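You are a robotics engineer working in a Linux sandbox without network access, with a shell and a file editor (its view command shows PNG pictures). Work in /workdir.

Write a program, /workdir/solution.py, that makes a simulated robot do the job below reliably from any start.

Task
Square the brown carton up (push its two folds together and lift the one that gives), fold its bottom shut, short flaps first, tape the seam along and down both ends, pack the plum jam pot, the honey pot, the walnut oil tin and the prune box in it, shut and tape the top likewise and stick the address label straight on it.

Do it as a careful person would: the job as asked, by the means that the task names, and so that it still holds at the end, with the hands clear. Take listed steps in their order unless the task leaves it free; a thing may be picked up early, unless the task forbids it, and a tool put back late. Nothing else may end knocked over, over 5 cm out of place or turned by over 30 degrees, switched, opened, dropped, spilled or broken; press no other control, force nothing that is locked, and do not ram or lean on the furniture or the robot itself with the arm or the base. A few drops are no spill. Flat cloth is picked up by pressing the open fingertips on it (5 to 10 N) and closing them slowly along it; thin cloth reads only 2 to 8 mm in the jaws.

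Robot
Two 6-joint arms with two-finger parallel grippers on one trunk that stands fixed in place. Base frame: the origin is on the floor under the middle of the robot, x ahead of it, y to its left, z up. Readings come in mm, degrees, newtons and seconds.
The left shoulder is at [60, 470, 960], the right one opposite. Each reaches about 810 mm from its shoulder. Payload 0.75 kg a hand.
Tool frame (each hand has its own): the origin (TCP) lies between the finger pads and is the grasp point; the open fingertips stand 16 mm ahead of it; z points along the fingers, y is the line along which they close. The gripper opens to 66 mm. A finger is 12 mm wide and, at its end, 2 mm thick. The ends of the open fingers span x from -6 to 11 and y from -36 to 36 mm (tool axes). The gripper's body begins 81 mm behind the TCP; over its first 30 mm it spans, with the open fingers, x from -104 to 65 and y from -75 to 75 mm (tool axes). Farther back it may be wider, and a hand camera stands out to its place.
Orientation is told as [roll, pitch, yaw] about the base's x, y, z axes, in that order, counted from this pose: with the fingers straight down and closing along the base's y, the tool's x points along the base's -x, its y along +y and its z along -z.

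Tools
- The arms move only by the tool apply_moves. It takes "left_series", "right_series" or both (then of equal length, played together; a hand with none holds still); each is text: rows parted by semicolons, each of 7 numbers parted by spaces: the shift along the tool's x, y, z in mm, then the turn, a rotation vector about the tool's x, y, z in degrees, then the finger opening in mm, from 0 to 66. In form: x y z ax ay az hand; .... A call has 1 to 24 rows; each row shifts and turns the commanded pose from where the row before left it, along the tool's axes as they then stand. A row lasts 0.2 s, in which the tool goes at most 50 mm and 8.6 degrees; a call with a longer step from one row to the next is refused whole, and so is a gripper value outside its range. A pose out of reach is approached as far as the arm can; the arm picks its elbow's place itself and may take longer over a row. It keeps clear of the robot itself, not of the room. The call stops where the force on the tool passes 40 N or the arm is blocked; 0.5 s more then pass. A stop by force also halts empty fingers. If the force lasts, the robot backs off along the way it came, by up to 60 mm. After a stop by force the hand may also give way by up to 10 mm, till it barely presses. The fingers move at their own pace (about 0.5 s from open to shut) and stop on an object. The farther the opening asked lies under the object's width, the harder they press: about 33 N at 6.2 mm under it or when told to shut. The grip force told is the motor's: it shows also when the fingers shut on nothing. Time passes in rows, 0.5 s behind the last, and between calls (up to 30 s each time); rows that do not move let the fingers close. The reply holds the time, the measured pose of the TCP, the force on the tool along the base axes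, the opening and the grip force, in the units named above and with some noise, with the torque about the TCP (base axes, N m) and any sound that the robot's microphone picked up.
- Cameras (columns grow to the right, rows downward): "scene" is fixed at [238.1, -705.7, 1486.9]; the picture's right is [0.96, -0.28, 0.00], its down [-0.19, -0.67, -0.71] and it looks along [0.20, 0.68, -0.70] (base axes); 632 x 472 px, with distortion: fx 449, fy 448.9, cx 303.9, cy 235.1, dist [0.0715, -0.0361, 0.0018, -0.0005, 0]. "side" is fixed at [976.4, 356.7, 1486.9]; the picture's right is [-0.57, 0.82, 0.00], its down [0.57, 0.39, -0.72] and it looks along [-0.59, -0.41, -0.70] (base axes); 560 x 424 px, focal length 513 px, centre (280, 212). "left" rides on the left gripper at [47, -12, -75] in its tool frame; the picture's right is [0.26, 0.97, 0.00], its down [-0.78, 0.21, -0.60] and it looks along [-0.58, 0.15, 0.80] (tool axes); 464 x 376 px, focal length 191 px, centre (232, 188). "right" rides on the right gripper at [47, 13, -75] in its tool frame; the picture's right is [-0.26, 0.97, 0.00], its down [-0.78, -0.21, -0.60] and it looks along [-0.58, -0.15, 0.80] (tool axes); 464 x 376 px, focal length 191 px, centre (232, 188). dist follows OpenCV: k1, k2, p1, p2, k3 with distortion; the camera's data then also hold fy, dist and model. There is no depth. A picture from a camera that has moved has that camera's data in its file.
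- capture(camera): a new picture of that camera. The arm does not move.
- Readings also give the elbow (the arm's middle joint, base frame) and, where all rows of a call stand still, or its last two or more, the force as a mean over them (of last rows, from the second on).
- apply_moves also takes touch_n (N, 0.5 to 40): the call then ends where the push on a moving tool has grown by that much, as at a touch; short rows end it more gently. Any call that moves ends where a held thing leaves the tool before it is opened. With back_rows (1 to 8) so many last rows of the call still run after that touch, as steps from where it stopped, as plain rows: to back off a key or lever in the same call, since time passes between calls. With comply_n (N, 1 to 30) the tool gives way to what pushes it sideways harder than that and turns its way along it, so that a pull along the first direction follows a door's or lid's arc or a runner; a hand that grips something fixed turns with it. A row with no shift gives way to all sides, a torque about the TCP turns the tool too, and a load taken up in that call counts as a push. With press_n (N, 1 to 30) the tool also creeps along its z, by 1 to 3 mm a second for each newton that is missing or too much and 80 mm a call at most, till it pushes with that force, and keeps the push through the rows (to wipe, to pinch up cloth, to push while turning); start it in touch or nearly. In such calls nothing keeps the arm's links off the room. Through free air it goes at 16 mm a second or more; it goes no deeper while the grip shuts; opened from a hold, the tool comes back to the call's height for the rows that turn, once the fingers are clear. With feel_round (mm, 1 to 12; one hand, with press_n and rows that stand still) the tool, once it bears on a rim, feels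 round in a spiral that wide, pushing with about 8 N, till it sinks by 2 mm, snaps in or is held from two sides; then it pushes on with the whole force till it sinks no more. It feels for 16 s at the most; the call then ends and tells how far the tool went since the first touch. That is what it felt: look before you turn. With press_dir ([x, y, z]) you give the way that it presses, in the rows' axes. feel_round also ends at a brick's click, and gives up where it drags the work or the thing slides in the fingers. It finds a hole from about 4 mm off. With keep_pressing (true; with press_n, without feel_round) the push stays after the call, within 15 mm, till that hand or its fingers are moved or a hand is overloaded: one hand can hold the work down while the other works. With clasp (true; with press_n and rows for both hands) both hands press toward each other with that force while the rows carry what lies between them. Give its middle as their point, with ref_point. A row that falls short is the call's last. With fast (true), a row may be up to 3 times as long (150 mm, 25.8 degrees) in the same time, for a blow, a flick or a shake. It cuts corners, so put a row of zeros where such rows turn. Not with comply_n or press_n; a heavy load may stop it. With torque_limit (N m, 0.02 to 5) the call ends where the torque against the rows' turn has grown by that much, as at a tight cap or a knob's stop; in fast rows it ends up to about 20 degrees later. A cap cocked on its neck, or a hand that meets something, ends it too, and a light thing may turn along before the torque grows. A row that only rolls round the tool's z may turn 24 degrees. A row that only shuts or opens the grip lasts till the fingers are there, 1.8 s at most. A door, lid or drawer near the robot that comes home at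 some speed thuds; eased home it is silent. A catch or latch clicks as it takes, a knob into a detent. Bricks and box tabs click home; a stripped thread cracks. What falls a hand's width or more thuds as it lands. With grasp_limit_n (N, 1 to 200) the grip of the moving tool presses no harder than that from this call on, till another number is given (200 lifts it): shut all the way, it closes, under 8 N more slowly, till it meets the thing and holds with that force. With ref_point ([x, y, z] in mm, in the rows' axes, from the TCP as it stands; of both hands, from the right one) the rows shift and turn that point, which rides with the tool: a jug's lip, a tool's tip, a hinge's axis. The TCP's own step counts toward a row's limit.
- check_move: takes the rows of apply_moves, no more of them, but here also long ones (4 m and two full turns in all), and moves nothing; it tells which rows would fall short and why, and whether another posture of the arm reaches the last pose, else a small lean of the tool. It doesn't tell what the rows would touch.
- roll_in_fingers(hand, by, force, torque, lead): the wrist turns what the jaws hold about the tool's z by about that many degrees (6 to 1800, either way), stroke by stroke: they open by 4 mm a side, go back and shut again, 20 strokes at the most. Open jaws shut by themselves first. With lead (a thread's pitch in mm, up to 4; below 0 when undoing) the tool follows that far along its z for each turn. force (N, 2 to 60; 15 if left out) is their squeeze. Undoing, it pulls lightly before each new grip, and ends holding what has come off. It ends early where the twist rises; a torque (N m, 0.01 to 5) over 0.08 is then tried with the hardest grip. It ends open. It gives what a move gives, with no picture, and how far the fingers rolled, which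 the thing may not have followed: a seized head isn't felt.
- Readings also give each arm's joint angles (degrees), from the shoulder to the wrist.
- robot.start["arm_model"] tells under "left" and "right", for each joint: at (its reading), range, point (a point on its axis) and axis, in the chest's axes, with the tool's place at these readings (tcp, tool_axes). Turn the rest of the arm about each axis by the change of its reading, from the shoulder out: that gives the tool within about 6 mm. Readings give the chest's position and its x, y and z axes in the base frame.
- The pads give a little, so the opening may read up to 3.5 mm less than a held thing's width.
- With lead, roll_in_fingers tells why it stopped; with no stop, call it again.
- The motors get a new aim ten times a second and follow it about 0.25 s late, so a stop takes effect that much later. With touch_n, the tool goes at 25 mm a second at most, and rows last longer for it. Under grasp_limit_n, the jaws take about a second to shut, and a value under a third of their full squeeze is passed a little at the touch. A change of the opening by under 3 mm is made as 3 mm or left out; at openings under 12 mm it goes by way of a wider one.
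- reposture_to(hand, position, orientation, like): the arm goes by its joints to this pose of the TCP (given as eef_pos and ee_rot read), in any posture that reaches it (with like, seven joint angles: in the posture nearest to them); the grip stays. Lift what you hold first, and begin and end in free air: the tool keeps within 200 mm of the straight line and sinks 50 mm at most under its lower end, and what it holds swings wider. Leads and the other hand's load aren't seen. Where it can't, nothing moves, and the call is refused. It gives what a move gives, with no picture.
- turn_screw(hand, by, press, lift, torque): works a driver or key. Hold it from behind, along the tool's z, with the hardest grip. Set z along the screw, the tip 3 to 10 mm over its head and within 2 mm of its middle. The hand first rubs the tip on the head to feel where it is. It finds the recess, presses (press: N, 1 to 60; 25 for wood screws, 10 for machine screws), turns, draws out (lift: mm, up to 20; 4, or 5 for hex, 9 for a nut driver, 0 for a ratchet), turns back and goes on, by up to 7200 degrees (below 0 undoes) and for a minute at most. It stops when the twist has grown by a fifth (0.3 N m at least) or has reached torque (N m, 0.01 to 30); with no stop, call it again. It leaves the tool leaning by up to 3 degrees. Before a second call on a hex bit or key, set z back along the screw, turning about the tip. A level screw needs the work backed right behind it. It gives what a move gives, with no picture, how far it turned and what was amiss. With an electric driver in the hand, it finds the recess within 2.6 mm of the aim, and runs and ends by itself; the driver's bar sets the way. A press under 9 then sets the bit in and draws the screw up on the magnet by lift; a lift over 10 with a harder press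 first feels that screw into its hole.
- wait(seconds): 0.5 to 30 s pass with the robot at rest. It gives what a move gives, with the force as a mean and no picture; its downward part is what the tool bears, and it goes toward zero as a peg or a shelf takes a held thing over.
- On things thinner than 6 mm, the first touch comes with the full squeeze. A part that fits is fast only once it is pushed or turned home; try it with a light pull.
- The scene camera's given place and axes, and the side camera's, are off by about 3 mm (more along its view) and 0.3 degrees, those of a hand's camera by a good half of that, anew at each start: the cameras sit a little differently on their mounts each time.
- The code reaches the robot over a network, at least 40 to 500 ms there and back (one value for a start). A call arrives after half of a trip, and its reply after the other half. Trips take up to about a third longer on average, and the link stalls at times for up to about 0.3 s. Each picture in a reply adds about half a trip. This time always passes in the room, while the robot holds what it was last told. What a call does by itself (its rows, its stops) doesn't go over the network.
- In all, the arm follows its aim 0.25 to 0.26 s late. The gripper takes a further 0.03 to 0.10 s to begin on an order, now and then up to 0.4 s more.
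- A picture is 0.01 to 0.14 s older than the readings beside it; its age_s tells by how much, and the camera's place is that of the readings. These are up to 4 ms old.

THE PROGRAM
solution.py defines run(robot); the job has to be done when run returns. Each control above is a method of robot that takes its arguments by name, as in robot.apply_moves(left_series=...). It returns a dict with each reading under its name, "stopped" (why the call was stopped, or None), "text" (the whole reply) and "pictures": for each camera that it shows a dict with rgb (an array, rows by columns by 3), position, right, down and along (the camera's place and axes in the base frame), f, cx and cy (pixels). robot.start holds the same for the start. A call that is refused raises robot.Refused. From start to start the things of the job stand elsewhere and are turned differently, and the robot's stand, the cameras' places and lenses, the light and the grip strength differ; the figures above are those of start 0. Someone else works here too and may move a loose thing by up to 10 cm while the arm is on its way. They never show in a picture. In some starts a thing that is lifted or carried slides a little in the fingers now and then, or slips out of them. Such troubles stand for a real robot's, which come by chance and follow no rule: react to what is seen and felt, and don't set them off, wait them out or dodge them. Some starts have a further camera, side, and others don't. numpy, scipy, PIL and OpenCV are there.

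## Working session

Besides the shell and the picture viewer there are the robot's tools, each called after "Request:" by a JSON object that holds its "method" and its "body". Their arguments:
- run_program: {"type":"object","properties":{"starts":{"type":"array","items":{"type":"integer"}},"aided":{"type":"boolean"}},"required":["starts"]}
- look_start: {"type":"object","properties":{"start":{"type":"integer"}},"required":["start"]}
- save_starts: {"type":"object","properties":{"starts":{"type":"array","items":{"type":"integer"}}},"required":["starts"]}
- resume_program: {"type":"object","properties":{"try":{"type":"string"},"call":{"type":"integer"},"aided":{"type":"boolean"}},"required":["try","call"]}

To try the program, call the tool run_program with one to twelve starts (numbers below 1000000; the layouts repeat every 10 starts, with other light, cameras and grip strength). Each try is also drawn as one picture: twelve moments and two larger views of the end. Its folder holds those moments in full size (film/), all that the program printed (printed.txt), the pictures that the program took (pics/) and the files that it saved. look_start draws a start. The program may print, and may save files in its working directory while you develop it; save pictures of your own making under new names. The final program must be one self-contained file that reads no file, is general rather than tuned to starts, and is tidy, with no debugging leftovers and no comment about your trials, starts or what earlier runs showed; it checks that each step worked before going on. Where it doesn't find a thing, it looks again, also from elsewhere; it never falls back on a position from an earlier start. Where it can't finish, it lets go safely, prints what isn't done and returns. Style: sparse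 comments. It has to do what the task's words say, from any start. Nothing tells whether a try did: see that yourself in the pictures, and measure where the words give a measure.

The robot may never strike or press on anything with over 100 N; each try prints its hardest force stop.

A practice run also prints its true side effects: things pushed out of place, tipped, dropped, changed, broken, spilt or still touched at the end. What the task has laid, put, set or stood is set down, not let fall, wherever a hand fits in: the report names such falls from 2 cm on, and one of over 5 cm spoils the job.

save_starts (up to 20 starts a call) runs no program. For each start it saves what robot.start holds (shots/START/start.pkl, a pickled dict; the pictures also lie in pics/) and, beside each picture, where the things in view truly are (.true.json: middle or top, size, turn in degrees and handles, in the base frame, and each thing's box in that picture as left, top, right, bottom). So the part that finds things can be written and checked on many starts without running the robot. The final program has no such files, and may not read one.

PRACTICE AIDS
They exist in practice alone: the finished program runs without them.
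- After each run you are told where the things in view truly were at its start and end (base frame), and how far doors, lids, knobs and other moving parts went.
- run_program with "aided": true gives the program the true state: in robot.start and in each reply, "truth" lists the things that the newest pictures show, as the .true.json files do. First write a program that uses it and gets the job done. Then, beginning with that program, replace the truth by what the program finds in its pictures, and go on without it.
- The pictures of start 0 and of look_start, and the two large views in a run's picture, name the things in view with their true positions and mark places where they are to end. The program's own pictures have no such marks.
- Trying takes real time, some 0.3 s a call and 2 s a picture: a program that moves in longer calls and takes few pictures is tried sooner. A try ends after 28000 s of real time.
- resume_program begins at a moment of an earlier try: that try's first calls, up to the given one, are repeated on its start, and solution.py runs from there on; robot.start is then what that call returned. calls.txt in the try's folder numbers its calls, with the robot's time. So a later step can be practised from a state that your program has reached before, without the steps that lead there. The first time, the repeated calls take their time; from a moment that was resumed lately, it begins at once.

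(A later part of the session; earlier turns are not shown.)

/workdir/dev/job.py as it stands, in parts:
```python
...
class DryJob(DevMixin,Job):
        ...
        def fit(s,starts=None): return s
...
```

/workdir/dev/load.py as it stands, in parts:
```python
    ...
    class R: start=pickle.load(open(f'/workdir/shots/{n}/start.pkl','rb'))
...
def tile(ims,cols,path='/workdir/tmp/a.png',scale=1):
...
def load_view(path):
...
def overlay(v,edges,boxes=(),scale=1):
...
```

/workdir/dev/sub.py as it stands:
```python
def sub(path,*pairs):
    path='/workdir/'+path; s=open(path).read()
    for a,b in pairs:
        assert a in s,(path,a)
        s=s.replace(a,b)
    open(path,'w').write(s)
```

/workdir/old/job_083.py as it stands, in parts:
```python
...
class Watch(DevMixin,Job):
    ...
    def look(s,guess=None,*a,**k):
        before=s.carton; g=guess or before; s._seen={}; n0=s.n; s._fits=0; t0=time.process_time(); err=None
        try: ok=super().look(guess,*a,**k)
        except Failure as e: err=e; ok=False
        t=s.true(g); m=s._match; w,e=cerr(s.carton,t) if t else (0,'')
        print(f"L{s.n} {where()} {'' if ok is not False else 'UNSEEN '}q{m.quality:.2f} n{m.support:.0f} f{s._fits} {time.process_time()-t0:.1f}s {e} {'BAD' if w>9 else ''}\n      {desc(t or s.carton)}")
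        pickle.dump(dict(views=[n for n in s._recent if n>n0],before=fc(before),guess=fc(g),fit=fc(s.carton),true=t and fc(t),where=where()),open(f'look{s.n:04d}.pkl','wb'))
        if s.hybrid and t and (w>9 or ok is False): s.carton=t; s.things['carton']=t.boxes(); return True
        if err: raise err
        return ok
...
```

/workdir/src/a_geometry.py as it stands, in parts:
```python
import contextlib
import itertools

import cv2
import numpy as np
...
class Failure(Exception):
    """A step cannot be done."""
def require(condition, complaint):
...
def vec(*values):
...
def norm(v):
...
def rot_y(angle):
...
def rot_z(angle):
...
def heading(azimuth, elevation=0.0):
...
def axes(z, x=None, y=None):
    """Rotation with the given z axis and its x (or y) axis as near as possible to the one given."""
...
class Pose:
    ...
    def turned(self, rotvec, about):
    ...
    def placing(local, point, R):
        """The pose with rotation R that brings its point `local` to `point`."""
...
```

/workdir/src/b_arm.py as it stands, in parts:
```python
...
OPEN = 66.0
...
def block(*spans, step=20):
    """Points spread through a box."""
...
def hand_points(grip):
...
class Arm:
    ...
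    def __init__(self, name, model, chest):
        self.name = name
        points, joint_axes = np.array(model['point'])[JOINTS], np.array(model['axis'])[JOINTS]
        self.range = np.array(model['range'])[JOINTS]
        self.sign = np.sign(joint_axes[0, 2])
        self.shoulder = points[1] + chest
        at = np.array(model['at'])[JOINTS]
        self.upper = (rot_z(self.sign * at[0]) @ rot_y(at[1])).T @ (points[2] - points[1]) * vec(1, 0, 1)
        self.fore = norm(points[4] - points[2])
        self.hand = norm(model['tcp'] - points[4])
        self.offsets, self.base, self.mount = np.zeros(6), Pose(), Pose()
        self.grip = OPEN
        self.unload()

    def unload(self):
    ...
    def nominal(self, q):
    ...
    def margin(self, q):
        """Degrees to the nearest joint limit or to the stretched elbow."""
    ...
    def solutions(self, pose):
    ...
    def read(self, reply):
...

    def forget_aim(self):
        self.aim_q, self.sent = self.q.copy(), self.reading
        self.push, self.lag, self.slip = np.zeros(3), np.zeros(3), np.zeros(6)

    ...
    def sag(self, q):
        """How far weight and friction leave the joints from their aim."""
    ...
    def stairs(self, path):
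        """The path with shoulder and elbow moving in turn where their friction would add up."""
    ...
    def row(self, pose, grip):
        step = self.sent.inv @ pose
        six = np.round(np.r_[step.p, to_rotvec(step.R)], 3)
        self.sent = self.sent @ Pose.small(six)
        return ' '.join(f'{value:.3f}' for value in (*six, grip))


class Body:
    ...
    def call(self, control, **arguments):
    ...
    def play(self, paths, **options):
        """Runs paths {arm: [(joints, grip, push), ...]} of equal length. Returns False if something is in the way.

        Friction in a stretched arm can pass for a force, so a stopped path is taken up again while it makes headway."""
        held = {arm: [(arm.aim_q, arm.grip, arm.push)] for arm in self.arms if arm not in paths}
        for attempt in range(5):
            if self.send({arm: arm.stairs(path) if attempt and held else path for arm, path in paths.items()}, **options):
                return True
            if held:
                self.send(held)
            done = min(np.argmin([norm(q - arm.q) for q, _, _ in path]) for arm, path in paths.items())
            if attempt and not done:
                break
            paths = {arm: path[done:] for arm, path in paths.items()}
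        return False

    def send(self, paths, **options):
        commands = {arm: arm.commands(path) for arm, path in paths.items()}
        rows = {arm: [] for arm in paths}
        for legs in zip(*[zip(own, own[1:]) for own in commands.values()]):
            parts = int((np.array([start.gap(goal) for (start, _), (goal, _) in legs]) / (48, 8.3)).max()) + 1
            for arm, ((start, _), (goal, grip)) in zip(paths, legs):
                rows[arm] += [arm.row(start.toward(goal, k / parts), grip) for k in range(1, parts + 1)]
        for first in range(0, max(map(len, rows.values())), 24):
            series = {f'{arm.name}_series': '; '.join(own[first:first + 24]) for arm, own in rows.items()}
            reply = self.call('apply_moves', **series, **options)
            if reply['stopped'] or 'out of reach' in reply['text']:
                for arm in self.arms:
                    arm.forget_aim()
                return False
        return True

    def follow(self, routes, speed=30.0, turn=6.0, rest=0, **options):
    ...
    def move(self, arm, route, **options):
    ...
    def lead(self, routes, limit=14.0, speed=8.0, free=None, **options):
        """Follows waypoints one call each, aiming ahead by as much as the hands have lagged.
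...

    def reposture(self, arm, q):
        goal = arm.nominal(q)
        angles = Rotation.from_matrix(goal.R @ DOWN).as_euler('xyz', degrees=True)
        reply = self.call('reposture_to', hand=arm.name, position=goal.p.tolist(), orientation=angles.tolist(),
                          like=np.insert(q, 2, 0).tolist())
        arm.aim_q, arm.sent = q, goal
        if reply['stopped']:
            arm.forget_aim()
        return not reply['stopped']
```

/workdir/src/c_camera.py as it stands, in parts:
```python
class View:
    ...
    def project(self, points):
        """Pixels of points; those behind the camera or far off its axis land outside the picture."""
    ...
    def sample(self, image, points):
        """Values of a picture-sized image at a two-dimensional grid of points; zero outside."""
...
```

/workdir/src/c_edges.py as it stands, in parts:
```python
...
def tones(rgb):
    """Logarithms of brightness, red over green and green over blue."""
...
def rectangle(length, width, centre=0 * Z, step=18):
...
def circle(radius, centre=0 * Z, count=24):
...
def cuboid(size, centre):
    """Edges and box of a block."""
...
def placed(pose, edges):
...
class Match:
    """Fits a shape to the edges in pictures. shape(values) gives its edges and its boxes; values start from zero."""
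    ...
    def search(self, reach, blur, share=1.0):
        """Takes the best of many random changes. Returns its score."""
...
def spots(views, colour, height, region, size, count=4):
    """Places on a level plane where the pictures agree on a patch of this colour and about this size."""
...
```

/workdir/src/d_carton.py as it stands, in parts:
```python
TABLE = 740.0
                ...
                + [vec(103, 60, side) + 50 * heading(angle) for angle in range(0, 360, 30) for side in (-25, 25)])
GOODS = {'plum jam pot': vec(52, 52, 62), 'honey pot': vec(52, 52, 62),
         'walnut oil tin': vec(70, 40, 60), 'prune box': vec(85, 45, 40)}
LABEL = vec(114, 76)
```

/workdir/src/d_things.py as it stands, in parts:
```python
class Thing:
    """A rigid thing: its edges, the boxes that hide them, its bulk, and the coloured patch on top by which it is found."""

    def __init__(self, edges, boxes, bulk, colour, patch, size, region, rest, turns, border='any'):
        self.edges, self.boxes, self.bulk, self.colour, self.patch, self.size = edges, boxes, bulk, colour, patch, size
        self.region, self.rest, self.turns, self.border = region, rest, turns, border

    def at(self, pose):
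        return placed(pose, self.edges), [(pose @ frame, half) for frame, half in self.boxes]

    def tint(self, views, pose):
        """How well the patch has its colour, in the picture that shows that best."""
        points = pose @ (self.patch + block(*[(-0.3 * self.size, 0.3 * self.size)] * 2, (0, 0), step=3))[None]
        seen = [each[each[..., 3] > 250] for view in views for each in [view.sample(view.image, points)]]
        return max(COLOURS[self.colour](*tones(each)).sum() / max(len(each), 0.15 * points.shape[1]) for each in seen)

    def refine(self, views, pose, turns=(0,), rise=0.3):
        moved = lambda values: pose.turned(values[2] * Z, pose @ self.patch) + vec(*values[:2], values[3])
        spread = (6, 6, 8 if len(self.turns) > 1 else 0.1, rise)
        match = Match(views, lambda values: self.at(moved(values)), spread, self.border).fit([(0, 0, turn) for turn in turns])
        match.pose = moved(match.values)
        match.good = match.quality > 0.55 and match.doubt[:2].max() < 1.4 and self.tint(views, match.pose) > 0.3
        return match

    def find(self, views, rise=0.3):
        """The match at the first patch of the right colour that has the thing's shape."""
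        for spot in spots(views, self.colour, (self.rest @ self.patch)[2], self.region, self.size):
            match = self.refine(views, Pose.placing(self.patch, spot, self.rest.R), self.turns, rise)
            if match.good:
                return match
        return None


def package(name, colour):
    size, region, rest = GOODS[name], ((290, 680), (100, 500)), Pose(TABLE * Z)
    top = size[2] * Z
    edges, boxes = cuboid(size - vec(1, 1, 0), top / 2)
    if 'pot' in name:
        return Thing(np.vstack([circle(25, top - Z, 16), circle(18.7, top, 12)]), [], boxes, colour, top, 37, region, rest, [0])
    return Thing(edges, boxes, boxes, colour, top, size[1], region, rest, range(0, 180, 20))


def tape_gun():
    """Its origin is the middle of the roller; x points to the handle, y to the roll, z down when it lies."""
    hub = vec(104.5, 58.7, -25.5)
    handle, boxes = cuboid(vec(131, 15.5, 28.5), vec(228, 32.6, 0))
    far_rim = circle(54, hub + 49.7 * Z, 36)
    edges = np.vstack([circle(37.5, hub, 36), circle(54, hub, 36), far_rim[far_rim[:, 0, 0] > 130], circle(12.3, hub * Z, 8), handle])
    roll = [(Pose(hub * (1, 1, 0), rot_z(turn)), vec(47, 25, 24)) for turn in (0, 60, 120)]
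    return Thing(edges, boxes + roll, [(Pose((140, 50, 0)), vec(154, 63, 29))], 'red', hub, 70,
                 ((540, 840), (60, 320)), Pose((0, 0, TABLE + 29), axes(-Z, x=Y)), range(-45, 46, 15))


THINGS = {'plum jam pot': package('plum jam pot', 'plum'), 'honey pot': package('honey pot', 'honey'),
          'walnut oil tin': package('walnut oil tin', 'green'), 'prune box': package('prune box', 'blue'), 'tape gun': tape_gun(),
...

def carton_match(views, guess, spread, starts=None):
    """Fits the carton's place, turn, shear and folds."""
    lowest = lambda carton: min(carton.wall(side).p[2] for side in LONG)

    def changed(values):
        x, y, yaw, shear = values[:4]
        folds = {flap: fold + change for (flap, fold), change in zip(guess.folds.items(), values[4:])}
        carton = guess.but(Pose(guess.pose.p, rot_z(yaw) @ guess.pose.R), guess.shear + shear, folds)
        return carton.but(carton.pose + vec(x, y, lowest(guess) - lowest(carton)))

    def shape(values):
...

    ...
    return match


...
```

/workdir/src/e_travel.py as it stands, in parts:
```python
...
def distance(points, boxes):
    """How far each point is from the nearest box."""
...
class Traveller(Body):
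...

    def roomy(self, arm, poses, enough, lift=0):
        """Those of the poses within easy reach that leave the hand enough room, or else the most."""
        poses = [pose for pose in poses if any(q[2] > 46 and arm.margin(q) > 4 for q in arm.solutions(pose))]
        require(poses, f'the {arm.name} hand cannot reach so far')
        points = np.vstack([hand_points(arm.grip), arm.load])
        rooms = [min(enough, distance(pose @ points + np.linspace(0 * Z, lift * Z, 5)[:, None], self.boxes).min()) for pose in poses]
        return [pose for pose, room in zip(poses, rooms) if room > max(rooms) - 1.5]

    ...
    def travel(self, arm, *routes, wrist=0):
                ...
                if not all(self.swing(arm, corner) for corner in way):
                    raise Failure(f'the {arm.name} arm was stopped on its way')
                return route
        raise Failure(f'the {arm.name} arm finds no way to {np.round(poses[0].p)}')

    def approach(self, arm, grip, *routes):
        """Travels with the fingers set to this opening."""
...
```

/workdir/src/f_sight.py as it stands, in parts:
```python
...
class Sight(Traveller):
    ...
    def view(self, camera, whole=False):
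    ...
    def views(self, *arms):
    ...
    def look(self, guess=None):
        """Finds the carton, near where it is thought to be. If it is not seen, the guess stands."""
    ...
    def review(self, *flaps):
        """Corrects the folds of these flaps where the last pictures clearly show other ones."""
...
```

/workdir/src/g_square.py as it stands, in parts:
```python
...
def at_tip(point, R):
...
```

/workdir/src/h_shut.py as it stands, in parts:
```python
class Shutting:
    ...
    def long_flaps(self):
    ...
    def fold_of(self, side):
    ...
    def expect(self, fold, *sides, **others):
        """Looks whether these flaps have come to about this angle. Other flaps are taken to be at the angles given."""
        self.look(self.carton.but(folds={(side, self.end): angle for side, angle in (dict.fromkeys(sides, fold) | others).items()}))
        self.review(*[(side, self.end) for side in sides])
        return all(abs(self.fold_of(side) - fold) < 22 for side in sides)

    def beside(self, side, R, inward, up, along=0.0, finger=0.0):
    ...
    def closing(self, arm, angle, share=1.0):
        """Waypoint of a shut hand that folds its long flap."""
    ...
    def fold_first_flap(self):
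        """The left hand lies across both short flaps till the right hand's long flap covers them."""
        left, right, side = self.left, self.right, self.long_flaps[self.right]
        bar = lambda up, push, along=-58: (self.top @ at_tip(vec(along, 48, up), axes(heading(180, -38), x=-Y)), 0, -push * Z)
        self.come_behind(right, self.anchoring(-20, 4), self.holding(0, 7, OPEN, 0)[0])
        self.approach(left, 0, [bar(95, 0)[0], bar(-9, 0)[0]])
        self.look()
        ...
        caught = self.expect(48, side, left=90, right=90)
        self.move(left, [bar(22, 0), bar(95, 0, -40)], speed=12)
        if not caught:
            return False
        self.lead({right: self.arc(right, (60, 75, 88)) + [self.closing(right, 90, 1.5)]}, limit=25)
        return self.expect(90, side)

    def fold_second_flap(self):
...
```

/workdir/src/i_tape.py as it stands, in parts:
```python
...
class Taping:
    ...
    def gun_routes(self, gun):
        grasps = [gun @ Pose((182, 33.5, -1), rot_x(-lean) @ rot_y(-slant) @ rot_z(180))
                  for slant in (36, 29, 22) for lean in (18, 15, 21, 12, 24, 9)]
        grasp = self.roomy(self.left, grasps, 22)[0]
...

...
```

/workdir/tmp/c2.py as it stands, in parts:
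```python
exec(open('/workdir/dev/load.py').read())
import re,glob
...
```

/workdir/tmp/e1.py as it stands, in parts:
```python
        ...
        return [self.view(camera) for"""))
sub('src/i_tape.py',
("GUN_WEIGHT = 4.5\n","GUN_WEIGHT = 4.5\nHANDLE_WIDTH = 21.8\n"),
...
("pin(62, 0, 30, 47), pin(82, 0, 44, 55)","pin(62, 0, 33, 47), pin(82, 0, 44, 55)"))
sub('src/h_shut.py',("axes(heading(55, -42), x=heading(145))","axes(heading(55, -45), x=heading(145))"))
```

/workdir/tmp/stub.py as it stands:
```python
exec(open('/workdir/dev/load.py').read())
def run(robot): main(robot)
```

```bash
cd /workdir && cat > tmp/ed1.py <<'EOF'
import sys; sys.path.insert(0,'dev')
from sub import sub
sub('src/a_geometry.py',("import itertools\n","import itertools\nimport re\n"))
sub('src/b_arm.py',
("""        self.grip = OPEN
        self.unload()
""","""        self.grip, self.adrift = OPEN, False
        self.unload()
"""),
("""    def forget_aim(self):
        self.aim_q, self.sent = self.q.copy(), self.reading
""","""    def forget_aim(self, sent=None):
        self.aim_q, self.sent = self.q.copy(), sent or self.reading
"""),
("""        return ' '.join(f'{value:.3f}' for value in (*six, grip))
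""","""        return ' '.join(f'{value:.3f}' for value in (*six, grip)), self.sent
"""),
("""        for attempt in range(5):
            if self.send({arm: arm.stairs(path) if attempt and held else path for arm, path in paths.items()}, **options):
                return True
            if held:
                self.send(held)
            done = min(np.argmin([norm(q - arm.q) for q, _, _ in path]) for arm, path in paths.items())
            if attempt and not done:
                break
""","""        for attempt in range(5):
            halt = self.send({arm: arm.stairs(path) if attempt and held else path for arm, path in paths.items()}, **options)
            if not halt:
                return True
            if held:
                self.send(held)
            done = min(np.argmin([norm(q - arm.q) for q, _, _ in path]) for arm, path in paths.items())
            if attempt and not done or 'left the tool' in halt:
                break
"""),
("""    def send(self, paths, **options):
""","""    def send(self, paths, **options):
        \"\"\"Turns paths into rows and runs them. Returns why they ended early, if they did.\"\"\"
"""),
("""            series = {f'{arm.name}_series': '; '.join(own[first:first + 24]) for arm, own in rows.items()}
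            reply = self.call('apply_moves', **series, **options)
            if reply['stopped'] or 'out of reach' in reply['text']:
                for arm in self.arms:
                    arm.forget_aim()
                return False
        return True
""","""            series = {f'{arm.name}_series': '; '.join(text for text, _ in own[first:first + 24]) for arm, own in rows.items()}
            reply = self.call('apply_moves', **series, **options)
            if reply['stopped']:
                for arm in self.arms:
                    arm.forget_aim()
                return reply['stopped']
            short = re.search(r'(\\w+) hand out of reach.*?row (\\d+)(?:.*?short by (\\d+))?', reply['text'])
            if short:
                for arm, own in rows.items():
                    far = arm.name == short[1] and int(short[3] or 99) > 9
                    arm.forget_aim(arm.nominal(arm.q - arm.sag(arm.q)) if far else own[first + int(short[2]) - 1][1])
                    arm.adrift = True
                return 'out of reach'
        return None
"""),
("""    def reposture(self, arm, q):
""","""    def reposture(self, arm, q):
        \"\"\"Unlike rows, this sets the command outright, so it also mends one that has got out of step.\"\"\"
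"""),
("""        arm.aim_q, arm.sent = q, goal
""","""        arm.aim_q, arm.sent, arm.adrift = q, goal, False
"""))
sub('src/e_travel.py',
("""    def roomy(self, arm, poses, enough, lift=0):
        \"\"\"Those of the poses within easy reach that leave the hand enough room, or else the most.\"\"\"
        poses = [pose for pose in poses if any(q[2] > 46 and arm.margin(q) > 4 for q in arm.solutions(pose))]
        require(poses, f'the {arm.name} hand cannot reach so far')
        points = np.vstack([hand_points(arm.grip), arm.load])
        rooms = [min(enough, distance(pose @ points + np.linspace(0 * Z, lift * Z, 5)[:, None], self.boxes).min()) for pose in poses]
""","""    def room(self, arm, pose, lift=0):
        \"\"\"Distance from the things to the hand, at this pose and as it rises from there.\"\"\"
        points = pose @ np.vstack([hand_points(arm.grip), arm.load])
        return distance(points + np.linspace(0 * Z, lift * Z, lift // 15 + 1)[:, None], self.boxes).min()

    def roomy(self, arm, poses, enough, lift=0):
        \"\"\"Those of the poses within easy reach that leave the hand enough room, or else the most.\"\"\"
        poses = [pose for pose in poses if any(q[2] > 44 and arm.margin(q) > 4 for q in arm.solutions(pose))]
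        require(poses, f'the {arm.name} hand cannot reach so far')
        rooms = [min(enough, self.room(arm, pose, lift)) for pose in poses]
"""),
("""                    raise Failure(f'the {arm.name} arm was stopped on its way')
""","""                    raise Failure(f'the {arm.name} arm was stopped on its way')
                if arm.adrift:
                    with contextlib.suppress(Failure):
                        self.reposture(arm, q)
"""))
sub('src/h_shut.py',
("""        self.look(self.carton.but(folds={(side, self.end): angle for side, angle in (dict.fromkeys(sides, fold) | others).items()}))
        self.review(*[(side, self.end) for side in sides])
        return all(abs(self.fold_of(side) - fold) < 22 for side in sides)
""","""        seen = self.look(self.carton.but(folds={(side, self.end): angle for side, angle in (dict.fromkeys(sides, fold) | others).items()}))
        self.review(*[(side, self.end) for side in sides])
        return seen and all(abs(self.fold_of(side) - fold) < (12 if fold == 90 else 22) for side in sides)
"""),
("""        \"\"\"The left hand lies across both short flaps till the right hand's long flap covers them.\"\"\"
        left, right, side = self.left, self.right, self.long_flaps[self.right]
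        bar = lambda up, push, along=-58: (self.top @ at_tip(vec(along, 48, up), axes(heading(180, -38), x=-Y)), 0, -push * Z)
""","""        \"\"\"The left hand lies across both short flaps till the right hand's long flap covers them, then it steadies the carton.\"\"\"
        left, right, side = self.left, self.right, self.long_flaps[self.right]
        bar = lambda up, push, slope=38: (self.top @ at_tip(vec(-58, 48, up), axes(heading(180, -slope), x=-Y)), 0, -push * Z)
"""),
("""[bar(95, 0)[0], bar(-9, 0)[0]])""","""[bar(95, 0)[0], bar(-9, 0)[0], bar(-9, 0, 64)[0]])"""),
("""        self.move(left, [bar(22, 0), bar(95, 0, -40)], speed=12)
        if not caught:
            return False
        self.lead({right: self.arc(right, (60, 75, 88)) + [self.closing(right, 90, 1.5)]}, limit=25)
        return self.expect(90, side)
""","""        if caught:
            pin, arc = bar(-9, 0, 64)[0], self.arc(right, (60, 75, 88)) + [self.closing(right, 90, 1.5)]
            self.lead({left: (pin, 0, -6 * Z)}, free=Z)
            self.lead({left: [(pin, 0, -6 * Z - push * (1, 1, 0)) for _, _, push in arc], right: arc}, limit=25, free=Z)
        self.move(left, [(left.aim + 30 * Z, 0, 0 * Z), bar(95, 0, 55)], speed=12)
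        return caught and self.expect(90, side)
"""))
sub('src/i_tape.py',("for lean in (18, 15, 21, 12, 24, 9)]","for lean in (18, 15, 21, 12, 24, 9, 27, 30)]"))
EOF
python tmp/ed1.py && cp tmp/stub.py solution.py && time python dev/dry.py 8 -a 2>&1 | grep -i "fold_first\|take_gun\|dry ok\|Error\|close_in"
```

```text
fold_first_flap     23    63   82   19   39   12   50   25   77   77 
close_in             6    58   70   19   30   12   36  222   77   77 
take_gun             5    46   70    6   30   52   36   79   77   77 <<
close_in             3   104   88   54   52   45   74  367   77   77 
close_in             3    66   88   42   52   51   74  288   77   77 
close_in             3    71   88   36   52   62   74  367   77   77 
close_in             3    56   88   16   52   46   74  273   77   77 
fold_first_flap     23    74   66   21   23   12   58   24   77   77 
close_in             4    57   66   17   20   12   41  146   77   77 
take_gun             5    45   66    4   20   55   41   69   77   77 <<
close_in             4    52  133   13   45   95   51  397   77   77 
dry ok 571 calls
real	0m12.803s
user	0m12.516s
sys	0m0.212s
```

```bash
cd /workdir && python - <<'EOF'
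import pickle
S=pickle.load(open('tmp/shots89.pkl','rb'))
print(len(S))
for r,n,t in S: print(r,n,t.get('name'),t['centre'],t['size'],t['yaw'],t['tilt'])
EOF
```

```text
96
runs/089_start0 138 plum jam pot [466.0, -50.0, 784.0] [52.0, 52.0, 62.0] -128.0 0
runs/089_start0 141 plum jam pot [466.0, -50.0, 784.0] [52.0, 52.0, 62.0] -128.0 0
runs/089_start0 144 plum jam pot [466.0, -50.0, 784.0] [52.0, 52.0, 62.0] -128.0 0
runs/089_start0 147 honey pot [433.0, 83.0, 780.0] [52.0, 52.0, 62.0] -85.0 2
runs/089_start0 150 honey pot [433.0, 83.0, 780.0] [52.0, 52.0, 62.0] -85.0 2
runs/089_start0 153 honey pot [433.0, 83.0, 780.0] [52.0, 52.0, 62.0] -85.0 2
runs/089_start0 156 walnut oil tin [579.0, 110.0, 778.0] [40.0, 70.0, 60.0] -95.0 2
runs/089_start0 159 walnut oil tin [579.0, 110.0, 778.0] [40.0, 70.0, 60.0] -95.0 2
runs/089_start0 162 walnut oil tin [579.0, 110.0, 778.0] [40.0, 70.0, 60.0] -95.0 2
runs/089_start0 165 prune box [383.0, 151.0, 765.0] [45.0, 85.0, 40.0] -178.0 7
runs/089_start0 168 prune box [383.0, 151.0, 765.0] [45.0, 85.0, 40.0] -178.0 7
runs/089_start0 171 prune box [383.0, 151.0, 765.0] [45.0, 85.0, 40.0] -178.0 7
runs/089_start1 132 plum jam pot [403.0, 101.0, 774.0] [52.0, 52.0, 62.0] 33.0 92
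runs/089_start1 135 plum jam pot [403.0, 101.0, 774.0] [52.0, 52.0, 62.0] 33.0 92
runs/089_start1 138 plum jam pot [403.0, 101.0, 774.0] [52.0, 52.0, 62.0] 33.0 92
runs/089_start1 141 honey pot [532.0, 118.0, 779.0] [52.0, 52.0, 62.0] 77.0 2
runs/089_start1 144 honey pot [532.0, 118.0, 779.0] [52.0, 52.0, 62.0] 77.0 2
runs/089_start1 147 honey pot [532.0, 118.0, 779.0] [52.0, 52.0, 62.0] 77.0 2
runs/089_start1 150 walnut oil tin [480.0, -18.0, 783.0] [40.0, 70.0, 60.0] 93.0 0
runs/089_start1 153 walnut oil tin [480.0, -18.0, 783.0] [40.0, 70.0, 60.0] 93.0 0
runs/089_start1 156 walnut oil tin [480.0, -18.0, 783.0] [40.0, 70.0, 60.0] 93.0 0
runs/089_start1 159 prune box [389.0, 191.0, 762.0] [45.0, 85.0, 40.0] 167.0 90
runs/089_start1 162 prune box [389.0, 191.0, 762.0] [45.0, 85.0, 40.0] 167.0 90
runs/089_start1 165 prune box [389.0, 191.0, 762.0] [45.0, 85.0, 40.0] 167.0 90
runs/089_start2 138 plum jam pot [408.0, 212.0, 766.0] [52.0, 52.0, 62.0] -166.0 90
runs/089_start2 141 plum jam pot [408.0, 212.0, 766.0] [52.0, 52.0, 62.0] -166.0 90
runs/089_start2 144 plum jam pot [408.0, 212.0, 766.0] [52.0, 52.0, 62.0] -166.0 90
runs/089_start2 147 honey pot [449.0, -43.0, 784.0] [52.0, 52.0, 62.0] 24.0 0
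runs/089_start2 150 honey pot [449.0, -43.0, 784.0] [52.0, 52.0, 62.0] 24.0 0
runs/089_start2 153 honey pot [449.0, -43.0, 784.0] [52.0, 52.0, 62.0] 24.0 0
runs/089_start2 156 walnut oil tin [413.0, 63.0, 780.0] [40.0, 70.0, 60.0] 161.0 2
runs/089_start2 159 walnut oil tin [413.0, 63.0, 780.0] [40.0, 70.0, 60.0] 161.0 2
runs/089_start2 162 walnut oil tin [413.0, 63.0, 780.0] [40.0, 70.0, 60.0] 161.0 2
runs/089_start2 165 prune box [561.0, 103.0, 771.0] [45.0, 85.0, 40.0] -101.0 89
runs/089_start2 168 prune box [561.0, 103.0, 771.0] [45.0, 85.0, 40.0] -101.0 89
runs/089_start2 171 prune box [561.0, 103.0, 771.0] [45.0, 85.0, 40.0] -101.0 89
runs/089_start4 138 plum jam pot [386.0, 156.0, 776.0] [52.0, 52.0, 62.0] -102.0 12
runs/089_start4 141 plum jam pot [386.0, 156.0, 776.0] [52.0, 52.0, 62.0] -102.0 12
runs/089_start4 144 plum jam pot [386.0, 156.0, 776.0] [52.0, 52.0, 62.0] -102.0 12
runs/089_start4 147 honey pot [416.0, 74.0, 781.0] [52.0, 52.0, 62.0] -180.0 2
runs/089_start4 150 honey pot [416.0, 74.0, 781.0] [52.0, 52.0, 62.0] -180.0 2
runs/089_start4 153 honey pot [416.0, 74.0, 781.0] [52.0, 52.0, 62.0] -180.0 2
runs/089_start4 156 walnut oil tin [519.0, 98.0, 784.0] [40.0, 70.0, 60.0] 65.0 91
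runs/089_start4 159 walnut oil tin [519.0, 98.0, 784.0] [40.0, 70.0, 60.0] 65.0 91
runs/089_start4 162 walnut oil tin [519.0, 98.0, 784.0] [40.0, 70.0, 60.0] 65.0 91
runs/089_start4 165 prune box [518.0, 381.0, 762.0] [45.0, 85.0, 40.0] -104.0 90
runs/089_start4 168 prune box [518.0, 381.0, 762.0] [45.0, 85.0, 40.0] -104.0 90
runs/089_start4 171 prune box [518.0, 381.0, 762.0] [45.0, 85.0, 40.0] -104.0 90
runs/089_start5 141 plum jam pot [426.0, 156.0, 776.0] [52.0, 52.0, 62.0] 166.0 13
runs/089_start5 144 plum jam pot [426.0, 156.0, 776.0] [52.0, 52.0, 62.0] 166.0 13
runs/089_start5 147 plum jam pot [426.0, 156.0, 776.0] [52.0, 52.0, 62.0] 166.0 13
runs/089_start5 150 honey pot [553.0, 109.0, 779.0] [52.0, 52.0, 62.0] -78.0 2
runs/089_start5 153 honey pot [553.0, 109.0, 779.0] [52.0, 52.0, 62.0] -78.0 2
runs/089_start5 156 honey pot [553.0, 109.0, 779.0] [52.0, 52.0, 62.0] -78.0 2
runs/089_start5 159 walnut oil tin [456.0, -48.0, 783.0] [40.0, 70.0, 60.0] -119.0 0
runs/089_start5 162 walnut oil tin [456.0, -48.0, 783.0] [40.0, 70.0, 60.0] -119.0 0
runs/089_start5 165 walnut oil tin [456.0, -48.0, 783.0] [40.0, 70.0, 60.0] -119.0 0
runs/089_start5 168 prune box [447.0, 64.0, 770.0] [45.0, 85.0, 40.0] 69.0 2
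runs/089_start5 171 prune box [447.0, 64.0, 770.0] [45.0, 85.0, 40.0] 69.0 2
runs/089_start5 174 prune box [447.0, 64.0, 770.0] [45.0, 85.0, 40.0] 69.0 2
runs/089_start6 134 plum jam pot [419.0, 39.0, 783.0] [52.0, 52.0, 62.0] -31.0 2
runs/089_start6 137 plum jam pot [419.0, 39.0, 783.0] [52.0, 52.0, 62.0] -31.0 2
runs/089_start6 140 plum jam pot [419.0, 39.0, 783.0] [52.0, 52.0, 62.0] -31.0 2
runs/089_start6 143 honey pot [432.0, 141.0, 779.0] [52.0, 52.0, 62.0] -16.0 2
runs/089_start6 146 honey pot [432.0, 141.0, 779.0] [52.0, 52.0, 62.0] -16.0 2
runs/089_start6 149 honey pot [432.0, 141.0, 779.0] [52.0, 52.0, 62.0] -16.0 2
runs/089_start6 152 walnut oil tin [573.0, 140.0, 776.0] [40.0, 70.0, 60.0] -96.0 8
runs/089_start6 155 walnut oil tin [573.0, 140.0, 776.0] [40.0, 70.0, 60.0] -96.0 8
runs/089_start6 158 walnut oil tin [573.0, 140.0, 776.0] [40.0, 70.0, 60.0] -96.0 8
runs/089_start6 161 prune box [491.0, -31.0, 773.0] [45.0, 85.0, 40.0] 83.0 0
runs/089_start6 164 prune box [491.0, -31.0, 773.0] [45.0, 85.0, 40.0] 83.0 0
runs/089_start6 167 prune box [491.0, -31.0, 773.0] [45.0, 85.0, 40.0] 83.0 0
runs/089_start7 137 plum jam pot [390.0, 164.0, 771.0] [52.0, 52.0, 62.0] -120.0 0
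runs/089_start7 140 plum jam pot [390.0, 164.0, 771.0] [52.0, 52.0, 62.0] -120.0 0
runs/089_start7 143 plum jam pot [390.0, 164.0, 771.0] [52.0, 52.0, 62.0] -120.0 0
runs/089_start7 146 honey pot [500.0, -13.0, 783.0] [52.0, 52.0, 62.0] -25.0 2
runs/089_start7 149 honey pot [500.0, -13.0, 783.0] [52.0, 52.0, 62.0] -25.0 2
runs/089_start7 152 honey pot [500.0, -13.0, 783.0] [52.0, 52.0, 62.0] -25.0 2
runs/089_start7 155 walnut oil tin [575.0, 166.0, 760.0] [40.0, 70.0, 60.0] -91.0 90
runs/089_start7 158 walnut oil tin [575.0, 166.0, 760.0] [40.0, 70.0, 60.0] -91.0 90
runs/089_start7 161 walnut oil tin [575.0, 166.0, 760.0] [40.0, 70.0, 60.0] -91.0 90
runs/089_start7 164 prune box [522.0, 104.0, 768.0] [45.0, 85.0, 40.0] 73.0 178
runs/089_start7 167 prune box [522.0, 104.0, 768.0] [45.0, 85.0, 40.0] 73.0 178
runs/089_start7 170 prune box [522.0, 104.0, 768.0] [45.0, 85.0, 40.0] 73.0 178
runs/089_start9 136 plum jam pot [426.0, 177.0, 771.0] [52.0, 52.0, 62.0] -64.0 0
runs/089_start9 139 plum jam pot [426.0, 177.0, 771.0] [52.0, 52.0, 62.0] -64.0 0
runs/089_start9 142 plum jam pot [426.0, 177.0, 771.0] [52.0, 52.0, 62.0] -64.0 0
runs/089_start9 145 honey pot [417.0, 74.0, 780.0] [52.0, 52.0, 62.0] -114.0 2
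runs/089_start9 148 honey pot [417.0, 74.0, 780.0] [52.0, 52.0, 62.0] -114.0 2
runs/089_start9 151 honey pot [417.0, 74.0, 780.0] [52.0, 52.0, 62.0] -114.0 2
runs/089_start9 154 walnut oil tin [465.0, -6.0, 782.0] [40.0, 70.0, 60.0] 138.0 2
runs/089_start9 157 walnut oil tin [465.0, -6.0, 782.0] [40.0, 70.0, 60.0] 138.0 2
runs/089_start9 160 walnut oil tin [465.0, -6.0, 782.0] [40.0, 70.0, 60.0] 138.0 2
runs/089_start9 163 prune box [603.0, 96.0, 760.0] [45.0, 85.0, 40.0] 2.0 180
runs/089_start9 166 prune box [603.0, 96.0, 760.0] [45.0, 85.0, 40.0] 2.0 180
runs/089_start9 169 prune box [603.0, 96.0, 760.0] [45.0, 85.0, 40.0] 2.0 180
```

```bash
cd /workdir && cat > tmp/ed2.py <<'EOF'
import sys; sys.path.insert(0,'dev')
from sub import sub
s=open('src/d_things.py').read()
a=s.index('class Thing:'); b=s.index('def tape_gun')
s=s[:a]+'''class Thing:
    """A rigid thing: its edges, the boxes that hide them, its bulk, and the coloured patch on top by which it is found."""

    def __init__(self, edges, boxes, bulk, colour, patch, size, region, rest, turns, border='any'):
        self.edges, self.boxes, self.bulk, self.colour, self.patch, self.size = edges, boxes, bulk, colour, patch, size
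        self.region, self.rest, self.turns, self.border = region, rest, turns, border

    def at(self, pose, eye=None):
        return placed(pose, self.edges), [(pose @ frame, half) for frame, half in self.boxes]

    def tint(self, views, pose):
        """How well the patch has its colour, in the picture that shows that best."""
        points = pose @ (self.patch + block(*[(-0.3 * self.size, 0.3 * self.size)] * 2, (0, 0), step=3))[None]
        seen = [each[each[..., 3] > 250] for view in views for each in [view.sample(view.image, points)]]
        return max(COLOURS[self.colour](*tones(each)).sum() / max(len(each), 0.15 * points.shape[1]) for each in seen)

    def refine(self, views, pose, turns=(0,), rise=0.3, cover=()):
        moved = lambda values: pose.turned(values[2] * Z, pose @ self.patch) + vec(*values[:2], values[3])

        def shape(values):
            edges, boxes = self.at(moved(values), views[-1].pose.p)
            return edges, [*boxes, *cover]

        spread = (6, 6, 8 if len(self.turns) > 1 else 0.1, rise)
        match = Match(views, shape, spread, self.border).fit([(0, 0, turn) for turn in turns])
        match.pose, match.thing = moved(match.values), self
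        match.good = match.quality > 0.55 and match.doubt[:2].max() < 1.4 and self.tint(views, match.pose) > 0.3
        return match

    def find(self, views, rise=0.3, cover=()):
        """The match at the first patch of the right colour that has the thing's shape."""
        for spot in spots(views, self.colour, (self.rest @ self.patch)[2], self.region, self.size):
            match = self.refine(views, Pose.placing(self.patch, spot, self.rest.R), self.turns, rise, cover)
            if match.good:
                return match
        return None


class Block(Thing):
    """A thing to be packed, in one of the ways in which it can lie. The fingers close along its y."""

    def __init__(self, colour, *extent):
        length, self.width, height = extent
        self.grip_height = height - 6
        edges, boxes = cuboid(vec(length - 1, self.width - 1, height), height / 2 * Z)
        super().__init__(edges, boxes, boxes, colour, height * Z, min(length, self.width), ((280, 680), (-120, 500)),
                         Pose(TABLE * Z), range(0, 180, 20))


class Pot(Block):
    def __init__(self, colour):
        super().__init__(colour, 52, 52, 62)
        self.edges, self.boxes = np.vstack([circle(25, self.patch - Z, 16), circle(18.7, self.patch, 12)]), []
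        self.size, self.turns = 37, [0]


class LyingPot(Block):
    """Its lid points along x."""

    def __init__(self, colour):
        super().__init__(colour, 62, 52, 52)
        self.grip_height, self.patch, self.size, self.turns = 32, vec(8, 0, 50), 26, range(0, 360, 20)
        self.axis = Pose(26 * Z, rot_y(90))
        self.edges = placed(self.axis, np.vstack([circle(25, along * Z, 16) for along in (31, 21, -29)]))
        self.boxes = [(self.axis @ Pose(R=rot_z(turn)), vec(23, 10, 31)) for turn in range(0, 180, 45)]

    def at(self, pose, eye=None):
        edges, boxes = super().at(pose)
        axis = pose @ self.axis
        facing = Pose(axis @ (-4 * Z), axes(np.cross(axis.R[:, 2], np.cross(eye - axis.p, axis.R[:, 2])), x=axis.R[:, 2]))
        sides = rectangle(46, 52, step=12)
        return np.vstack([edges, placed(facing, sides[np.abs(sides[:, 2, 1]) > 0.5])]), boxes


'''+s[b:]
a=s.index("THINGS = {"); b=s.index("def carton_match")
s=s[:a]+'''GOODS = {'plum jam pot': [Pot('plum'), LyingPot('plum')], 'honey pot': [Pot('honey'), LyingPot('honey')],
         'walnut oil tin': [Block('green', *extent) for extent in ((70, 40, 60), (70, 60, 40), (60, 40, 70))],
         'prune box': [Block('blue', *extent) for extent in ((85, 45, 40), (85, 40, 45), (45, 40, 85))]}
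THINGS = {name: lies[0] for name, lies in GOODS.items()} | {
    'tape gun': tape_gun(),
    'label': Thing(rectangle(*LABEL, step=12), [], [(Pose((15, 0, -37)), vec(72, 60, 38))], 'white', 18 * X, 76,
                   ((290, 640), (-500, -220)), Pose((TABLE + 75) * Z), range(-45, 46, 15), 'white')}


'''+s[b:]
open('src/d_things.py','w').write(s)
sub('src/d_carton.py',("""GOODS = {'plum jam pot': vec(52, 52, 62), 'honey pot': vec(52, 52, 62),
         'walnut oil tin': vec(70, 40, 60), 'prune box': vec(85, 45, 40)}
""",""))
EOF
python tmp/ed2.py && cat > tmp/t1.py <<'EOF'
exec(open('/workdir/dev/load.py').read())
S=pickle.load(open('tmp/shots89.pkl','rb')); ims=[]
sel=[x for x in S if (x[2]['tilt']>45) or '-a' in sys.argv]
for r,n,t in sel:
    v=load_view(f'{r}/v{n:04d}.pkl'); name=t['name']; t0=time.process_time()
    h={0:t['size'][2]}.get(0)
    ms=[k.find([v],rise=4) for k in GOODS[name]]
    o=[]
    for k,m in zip(GOODS[name],ms):
        if m: o.append(f"q{m.quality:.2f} s{m.score:.1f} n{m.support:.0f} e{(m.pose@vec(0,0,k.bulk[0][1][2])-t['centre']).round().astype(int).tolist()} z{m.pose.p[2]-740:.0f} y{m.pose.yaw:.0f}")
        else: o.append('-')
    print(r[-6:],n,name[:5],t['tilt'],t['centre'][2]-740,' | '.join(o),f'{time.process_time()-t0:.1f}s')
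    good=[m for m in ms if m]
    m=max(good,key=lambda m:m.quality) if good else None
    im=overlay(v,*m.thing.at(m.pose,v.pose.p),scale=3) if m else cv2.resize(v.rgb[:,:,::-1].copy(),None,fx=3,fy=3)
    c=(v.project(vec(*t['centre']))*3).astype(int); im=cv2.copyMakeBorder(im,120,120,120,120,0); ims.append(im[c[1]:c[1]+240,c[0]:c[0]+240])
tile(ims,6)
EOF
python tmp/t1.py
```

```text
start1 132 plum  92 34.0 - | q0.68 s14.7 n31 e[12, -10, -13] z-5 y-66 0.2s
start1 135 plum  92 34.0 - | - 0.7s
start1 138 plum  92 34.0 - | - 0.7s
start1 159 prune 90 22.0 q0.69 s6.8 n19 e[9, 2, -9] z-7 y167 | q0.61 s8.2 n16 e[21, -3, -2] z-3 y168 | q0.57 s5.2 n12 e[-10, 4, 20] z-0 y164 0.2s
start1 162 prune 90 22.0 q0.65 s5.7 n14 e[7, 1, -7] z-5 y166 | q0.58 s5.1 n13 e[15, -2, -2] z-2 y167 | q0.58 s4.1 n12 e[2, -5, 20] z-0 y97 0.2s
start1 165 prune 90 22.0 q0.64 s5.4 n17 e[5, -3, -4] z-2 y163 | - | q0.62 s5.8 n13 e[2, 1, 22] z2 y-5 0.2s
start2 138 plum  90 26.0 - | q0.73 s15.0 n32 e[7, -7, 0] z-0 y-76 0.2s
start2 141 plum  90 26.0 - | q0.75 s20.0 n34 e[7, -8, -2] z-2 y-77 0.2s
start2 144 plum  90 26.0 q0.60 s10.1 n19 e[8, 1, 5] z0 y0 | q0.78 s17.1 n34 e[5, 1, -2] z-2 y104 0.2s
start2 165 prune 89 31.0 - | q0.67 s7.6 n18 e[17, 8, -8] z1 y40 | q0.56 s5.1 n10 e[-13, 3, 10] z-1 y39 0.2s
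start2 168 prune 89 31.0 q0.74 s7.7 n20 e[3, -6, -14] z-3 y38 | - | - 0.2s
start2 171 prune 89 31.0 q0.75 s6.0 n20 e[9, 1, -12] z-1 y38 | q0.55 s6.8 n15 e[-9, -13, -9] z-0 y39 | - 0.2s
start4 156 walnu 91 44.0 - | - | - 0.2s
start4 159 walnu 91 44.0 - | - | - 0.2s
start4 162 walnu 91 44.0 - | - | - 0.3s
start4 165 prune 90 22.0 - | - | - 0.2s
start4 168 prune 90 22.0 - | - | - 0.3s
start4 171 prune 90 22.0 q0.66 s3.8 n15 e[8, -3, -6] z-4 y124 | - | q0.56 s4.0 n12 e[3, 11, 20] z-1 y98 0.3s
start7 155 walnu 90 20.0 q0.59 s5.2 n12 e[1, -3, 11] z1 y17 | q0.78 s11.4 n18 e[4, -1, -2] z-2 y2 | q0.71 s7.9 n14 e[-3, -6, 18] z3 y2 0.2s
start7 158 walnu 90 20.0 q0.62 s5.8 n12 e[3, 6, 9] z-1 y3 | q0.78 s11.3 n18 e[3, 0, -1] z-1 y2 | q0.64 s6.6 n13 e[-4, -2, 14] z-1 y1 0.2s
start7 161 walnu 90 20.0 q0.63 s7.5 n15 e[3, 9, 11] z1 y5 | q0.77 s12.8 n21 e[3, -1, -3] z-3 y3 | q0.61 s6.8 n15 e[-5, 7, 15] z-0 y13 0.2s
start7 164 prune 178 28.0 q0.79 s12.8 n21 e[1, -1, -4] z4 y163 | q0.67 s6.6 n18 e[1, 2, -3] z3 y163 | - 0.2s
start7 167 prune 178 28.0 - | - | - 0.4s
start7 170 prune 178 28.0 q0.74 s10.7 n18 e[1, -2, -6] z2 y163 | q0.67 s4.8 n16 e[1, 0, -3] z2 y162 | - 0.3s
start9 163 prune 180 20.0 q0.75 s11.4 n20 e[-4, -9, -2] z-2 y91 | q0.65 s6.9 n16 e[-5, -8, 1] z-2 y90 | - 0.2s
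start9 166 prune 180 20.0 - | - | - 0.2s
start9 169 prune 180 20.0 - | - | - 0.3s
```

View /workdir/tmp/a.png

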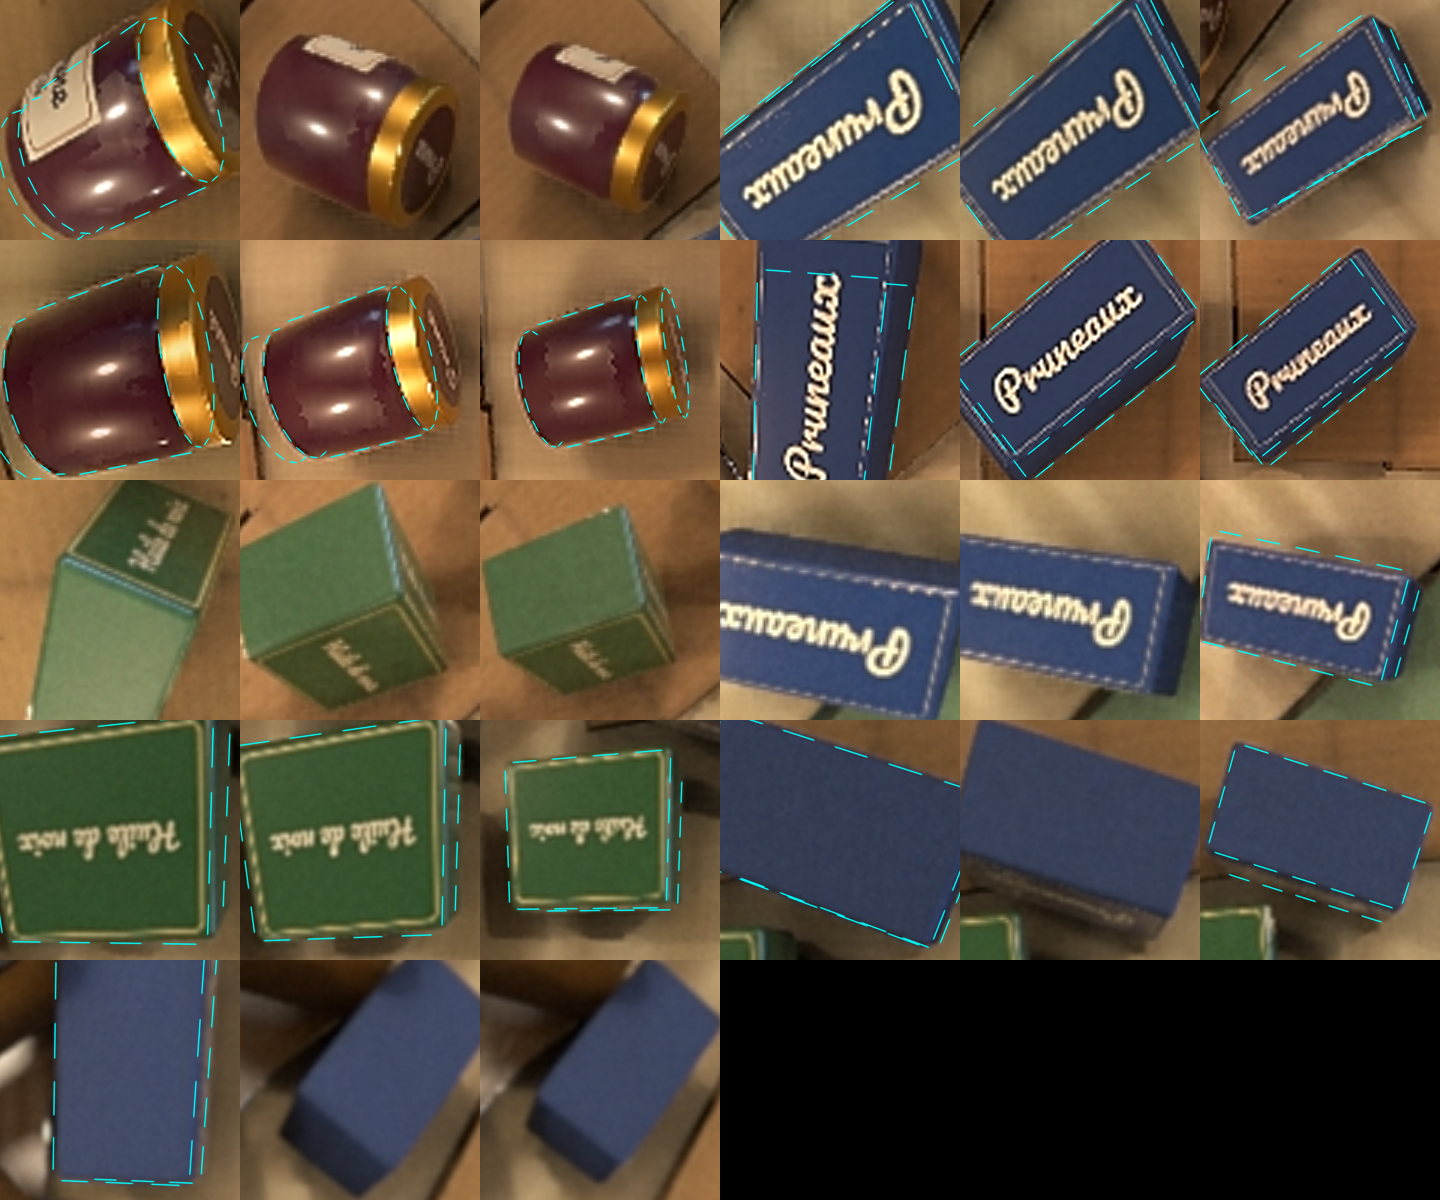

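```bash
cd /workdir && cat > tmp/ed3.py <<'EOF'
import sys; sys.path.insert(0,'dev')
from sub import sub
s=open('src/d_things.py').read()
a=s.index("\n    def at(self, pose, eye=None):\n        edges, boxes = super()"); b=s.index('\n\ndef tape_gun')
s=s[:a]+s[b:]
open('src/d_things.py','w').write(s)
sub('src/d_things.py',("def at(self, pose, eye=None):","def at(self, pose):"),("self.at(moved(values), views[-1].pose.p)","self.at(moved(values))"),
("""        self.axis = Pose(26 * Z, rot_y(90))
        self.edges = placed(self.axis, np.vstack([circle(25, along * Z, 16) for along in (31, 21, -29)]))
        self.boxes = [(self.axis @ Pose(R=rot_z(turn)), vec(23, 10, 31)) for turn in range(0, 180, 45)]
""","""        axis = Pose(26 * Z, rot_y(90))
        self.edges = placed(axis, np.vstack([circle(radius, along * Z, 16) for along, radius in ((31, 25), (21, 25), (31, 18.7))]))
        self.boxes = [(axis @ Pose(R=rot_z(turn)), vec(23, 10, 31)) for turn in range(0, 180, 45)]
"""))
EOF
python tmp/ed3.py && cat > tmp/t1.py <<'EOF'
exec(open('/workdir/dev/load.py').read())
S=pickle.load(open('tmp/shots89.pkl','rb')); ims=[]
N=int(sys.argv[1])
for i in range(0,len(S),3):
    r,n,t=S[i]
    if not (t['tilt']>45 or '-a' in sys.argv): continue
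    vs=[load_view(f'{r}/v{n:04d}.pkl') for r,n,_ in S[i:i+N]]; name=t['name']; t0=time.process_time()
    ms=[k.find(vs,rise=4) for k in GOODS[name]]
    o=[]
    for k,m in zip(GOODS[name],ms):
        if m: o.append(f"q{m.quality:.2f} s{m.score:.1f} n{m.support:.0f} e{(m.pose@vec(0,0,k.bulk[0][1][2])-t['centre']).round().astype(int).tolist()} z{m.pose.p[2]-740:.0f} y{m.pose.yaw:.0f}")
        else: o.append('-')
    print(r[-6:],n,name[:5],t['tilt'],t['centre'][2]-740,' | '.join(o),f'{time.process_time()-t0:.1f}s')
    good=[m for m in ms if m]
    m=max(good,key=lambda m:m.score) if good else None
    for v in vs:
        im=overlay(v,*m.thing.at(m.pose),scale=2) if m else cv2.resize(v.rgb[:,:,::-1].copy(),None,fx=2,fy=2)
        c=(v.project(vec(*t['centre']))*2).astype(int); im=cv2.copyMakeBorder(im,120,120,120,120,0); ims.append(im[c[1]:c[1]+240,c[0]:c[0]+240])
tile(ims,6)
EOF
python tmp/t1.py 3
```

```text
start1 132 plum  92 34.0 q0.66 s23.0 n58 e[9, -4, -11] z-8 y-0 | q0.78 s46.0 n96 e[11, -14, -9] z-1 y118 0.4s
start1 159 prune 90 22.0 q0.70 s18.8 n49 e[8, 1, -11] z-9 y167 | q0.83 s29.5 n58 e[5, 0, -6] z-6 y-13 | q0.60 s13.4 n32 e[-8, 4, 20] z-1 y165 0.5s
start2 138 plum  90 26.0 q0.69 s24.5 n60 e[4, -2, -4] z-9 y-0 | q0.77 s41.7 n91 e[6, -9, 0] z0 y101 0.3s
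start2 165 prune 89 31.0 q0.82 s25.6 n59 e[9, -1, -14] z-3 y38 | q0.61 s17.6 n44 e[-8, -12, -9] z-1 y38 | q0.64 s8.7 n31 e[-4, 20, 8] z-3 y1 0.5s
start4 156 walnu 91 44.0 q0.69 s16.7 n45 e[12, -2, -2] z12 y155 | q0.60 s13.4 n45 e[11, -12, -16] z8 y158 | q0.78 s28.4 n52 e[9, 1, -3] z6 y155 0.5s
start4 165 prune 90 22.0 q0.73 s15.5 n51 e[8, -1, -5] z-3 y125 | q0.84 s30.6 n59 e[8, 0, -4] z-5 y124 | - 0.6s
start7 155 walnu 90 20.0 q0.67 s15.9 n39 e[4, 2, 13] z3 y10 | q0.85 s34.7 n57 e[4, -1, -4] z-4 y2 | q0.63 s16.7 n39 e[-3, -1, 11] z-4 y1 0.5s
start7 164 prune 178 28.0 q0.83 s36.2 n57 e[2, -1, -4] z4 y163 | q0.74 s22.3 n51 e[1, 1, -1] z4 y162 | - 0.6s
start9 163 prune 180 20.0 q0.80 s28.4 n52 e[-5, -9, -1] z-1 y91 | q0.63 s14.5 n39 e[-5, -4, 4] z1 y90 | q0.57 s12.0 n29 e[-10, 12, 27] z4 y2 0.4s
```

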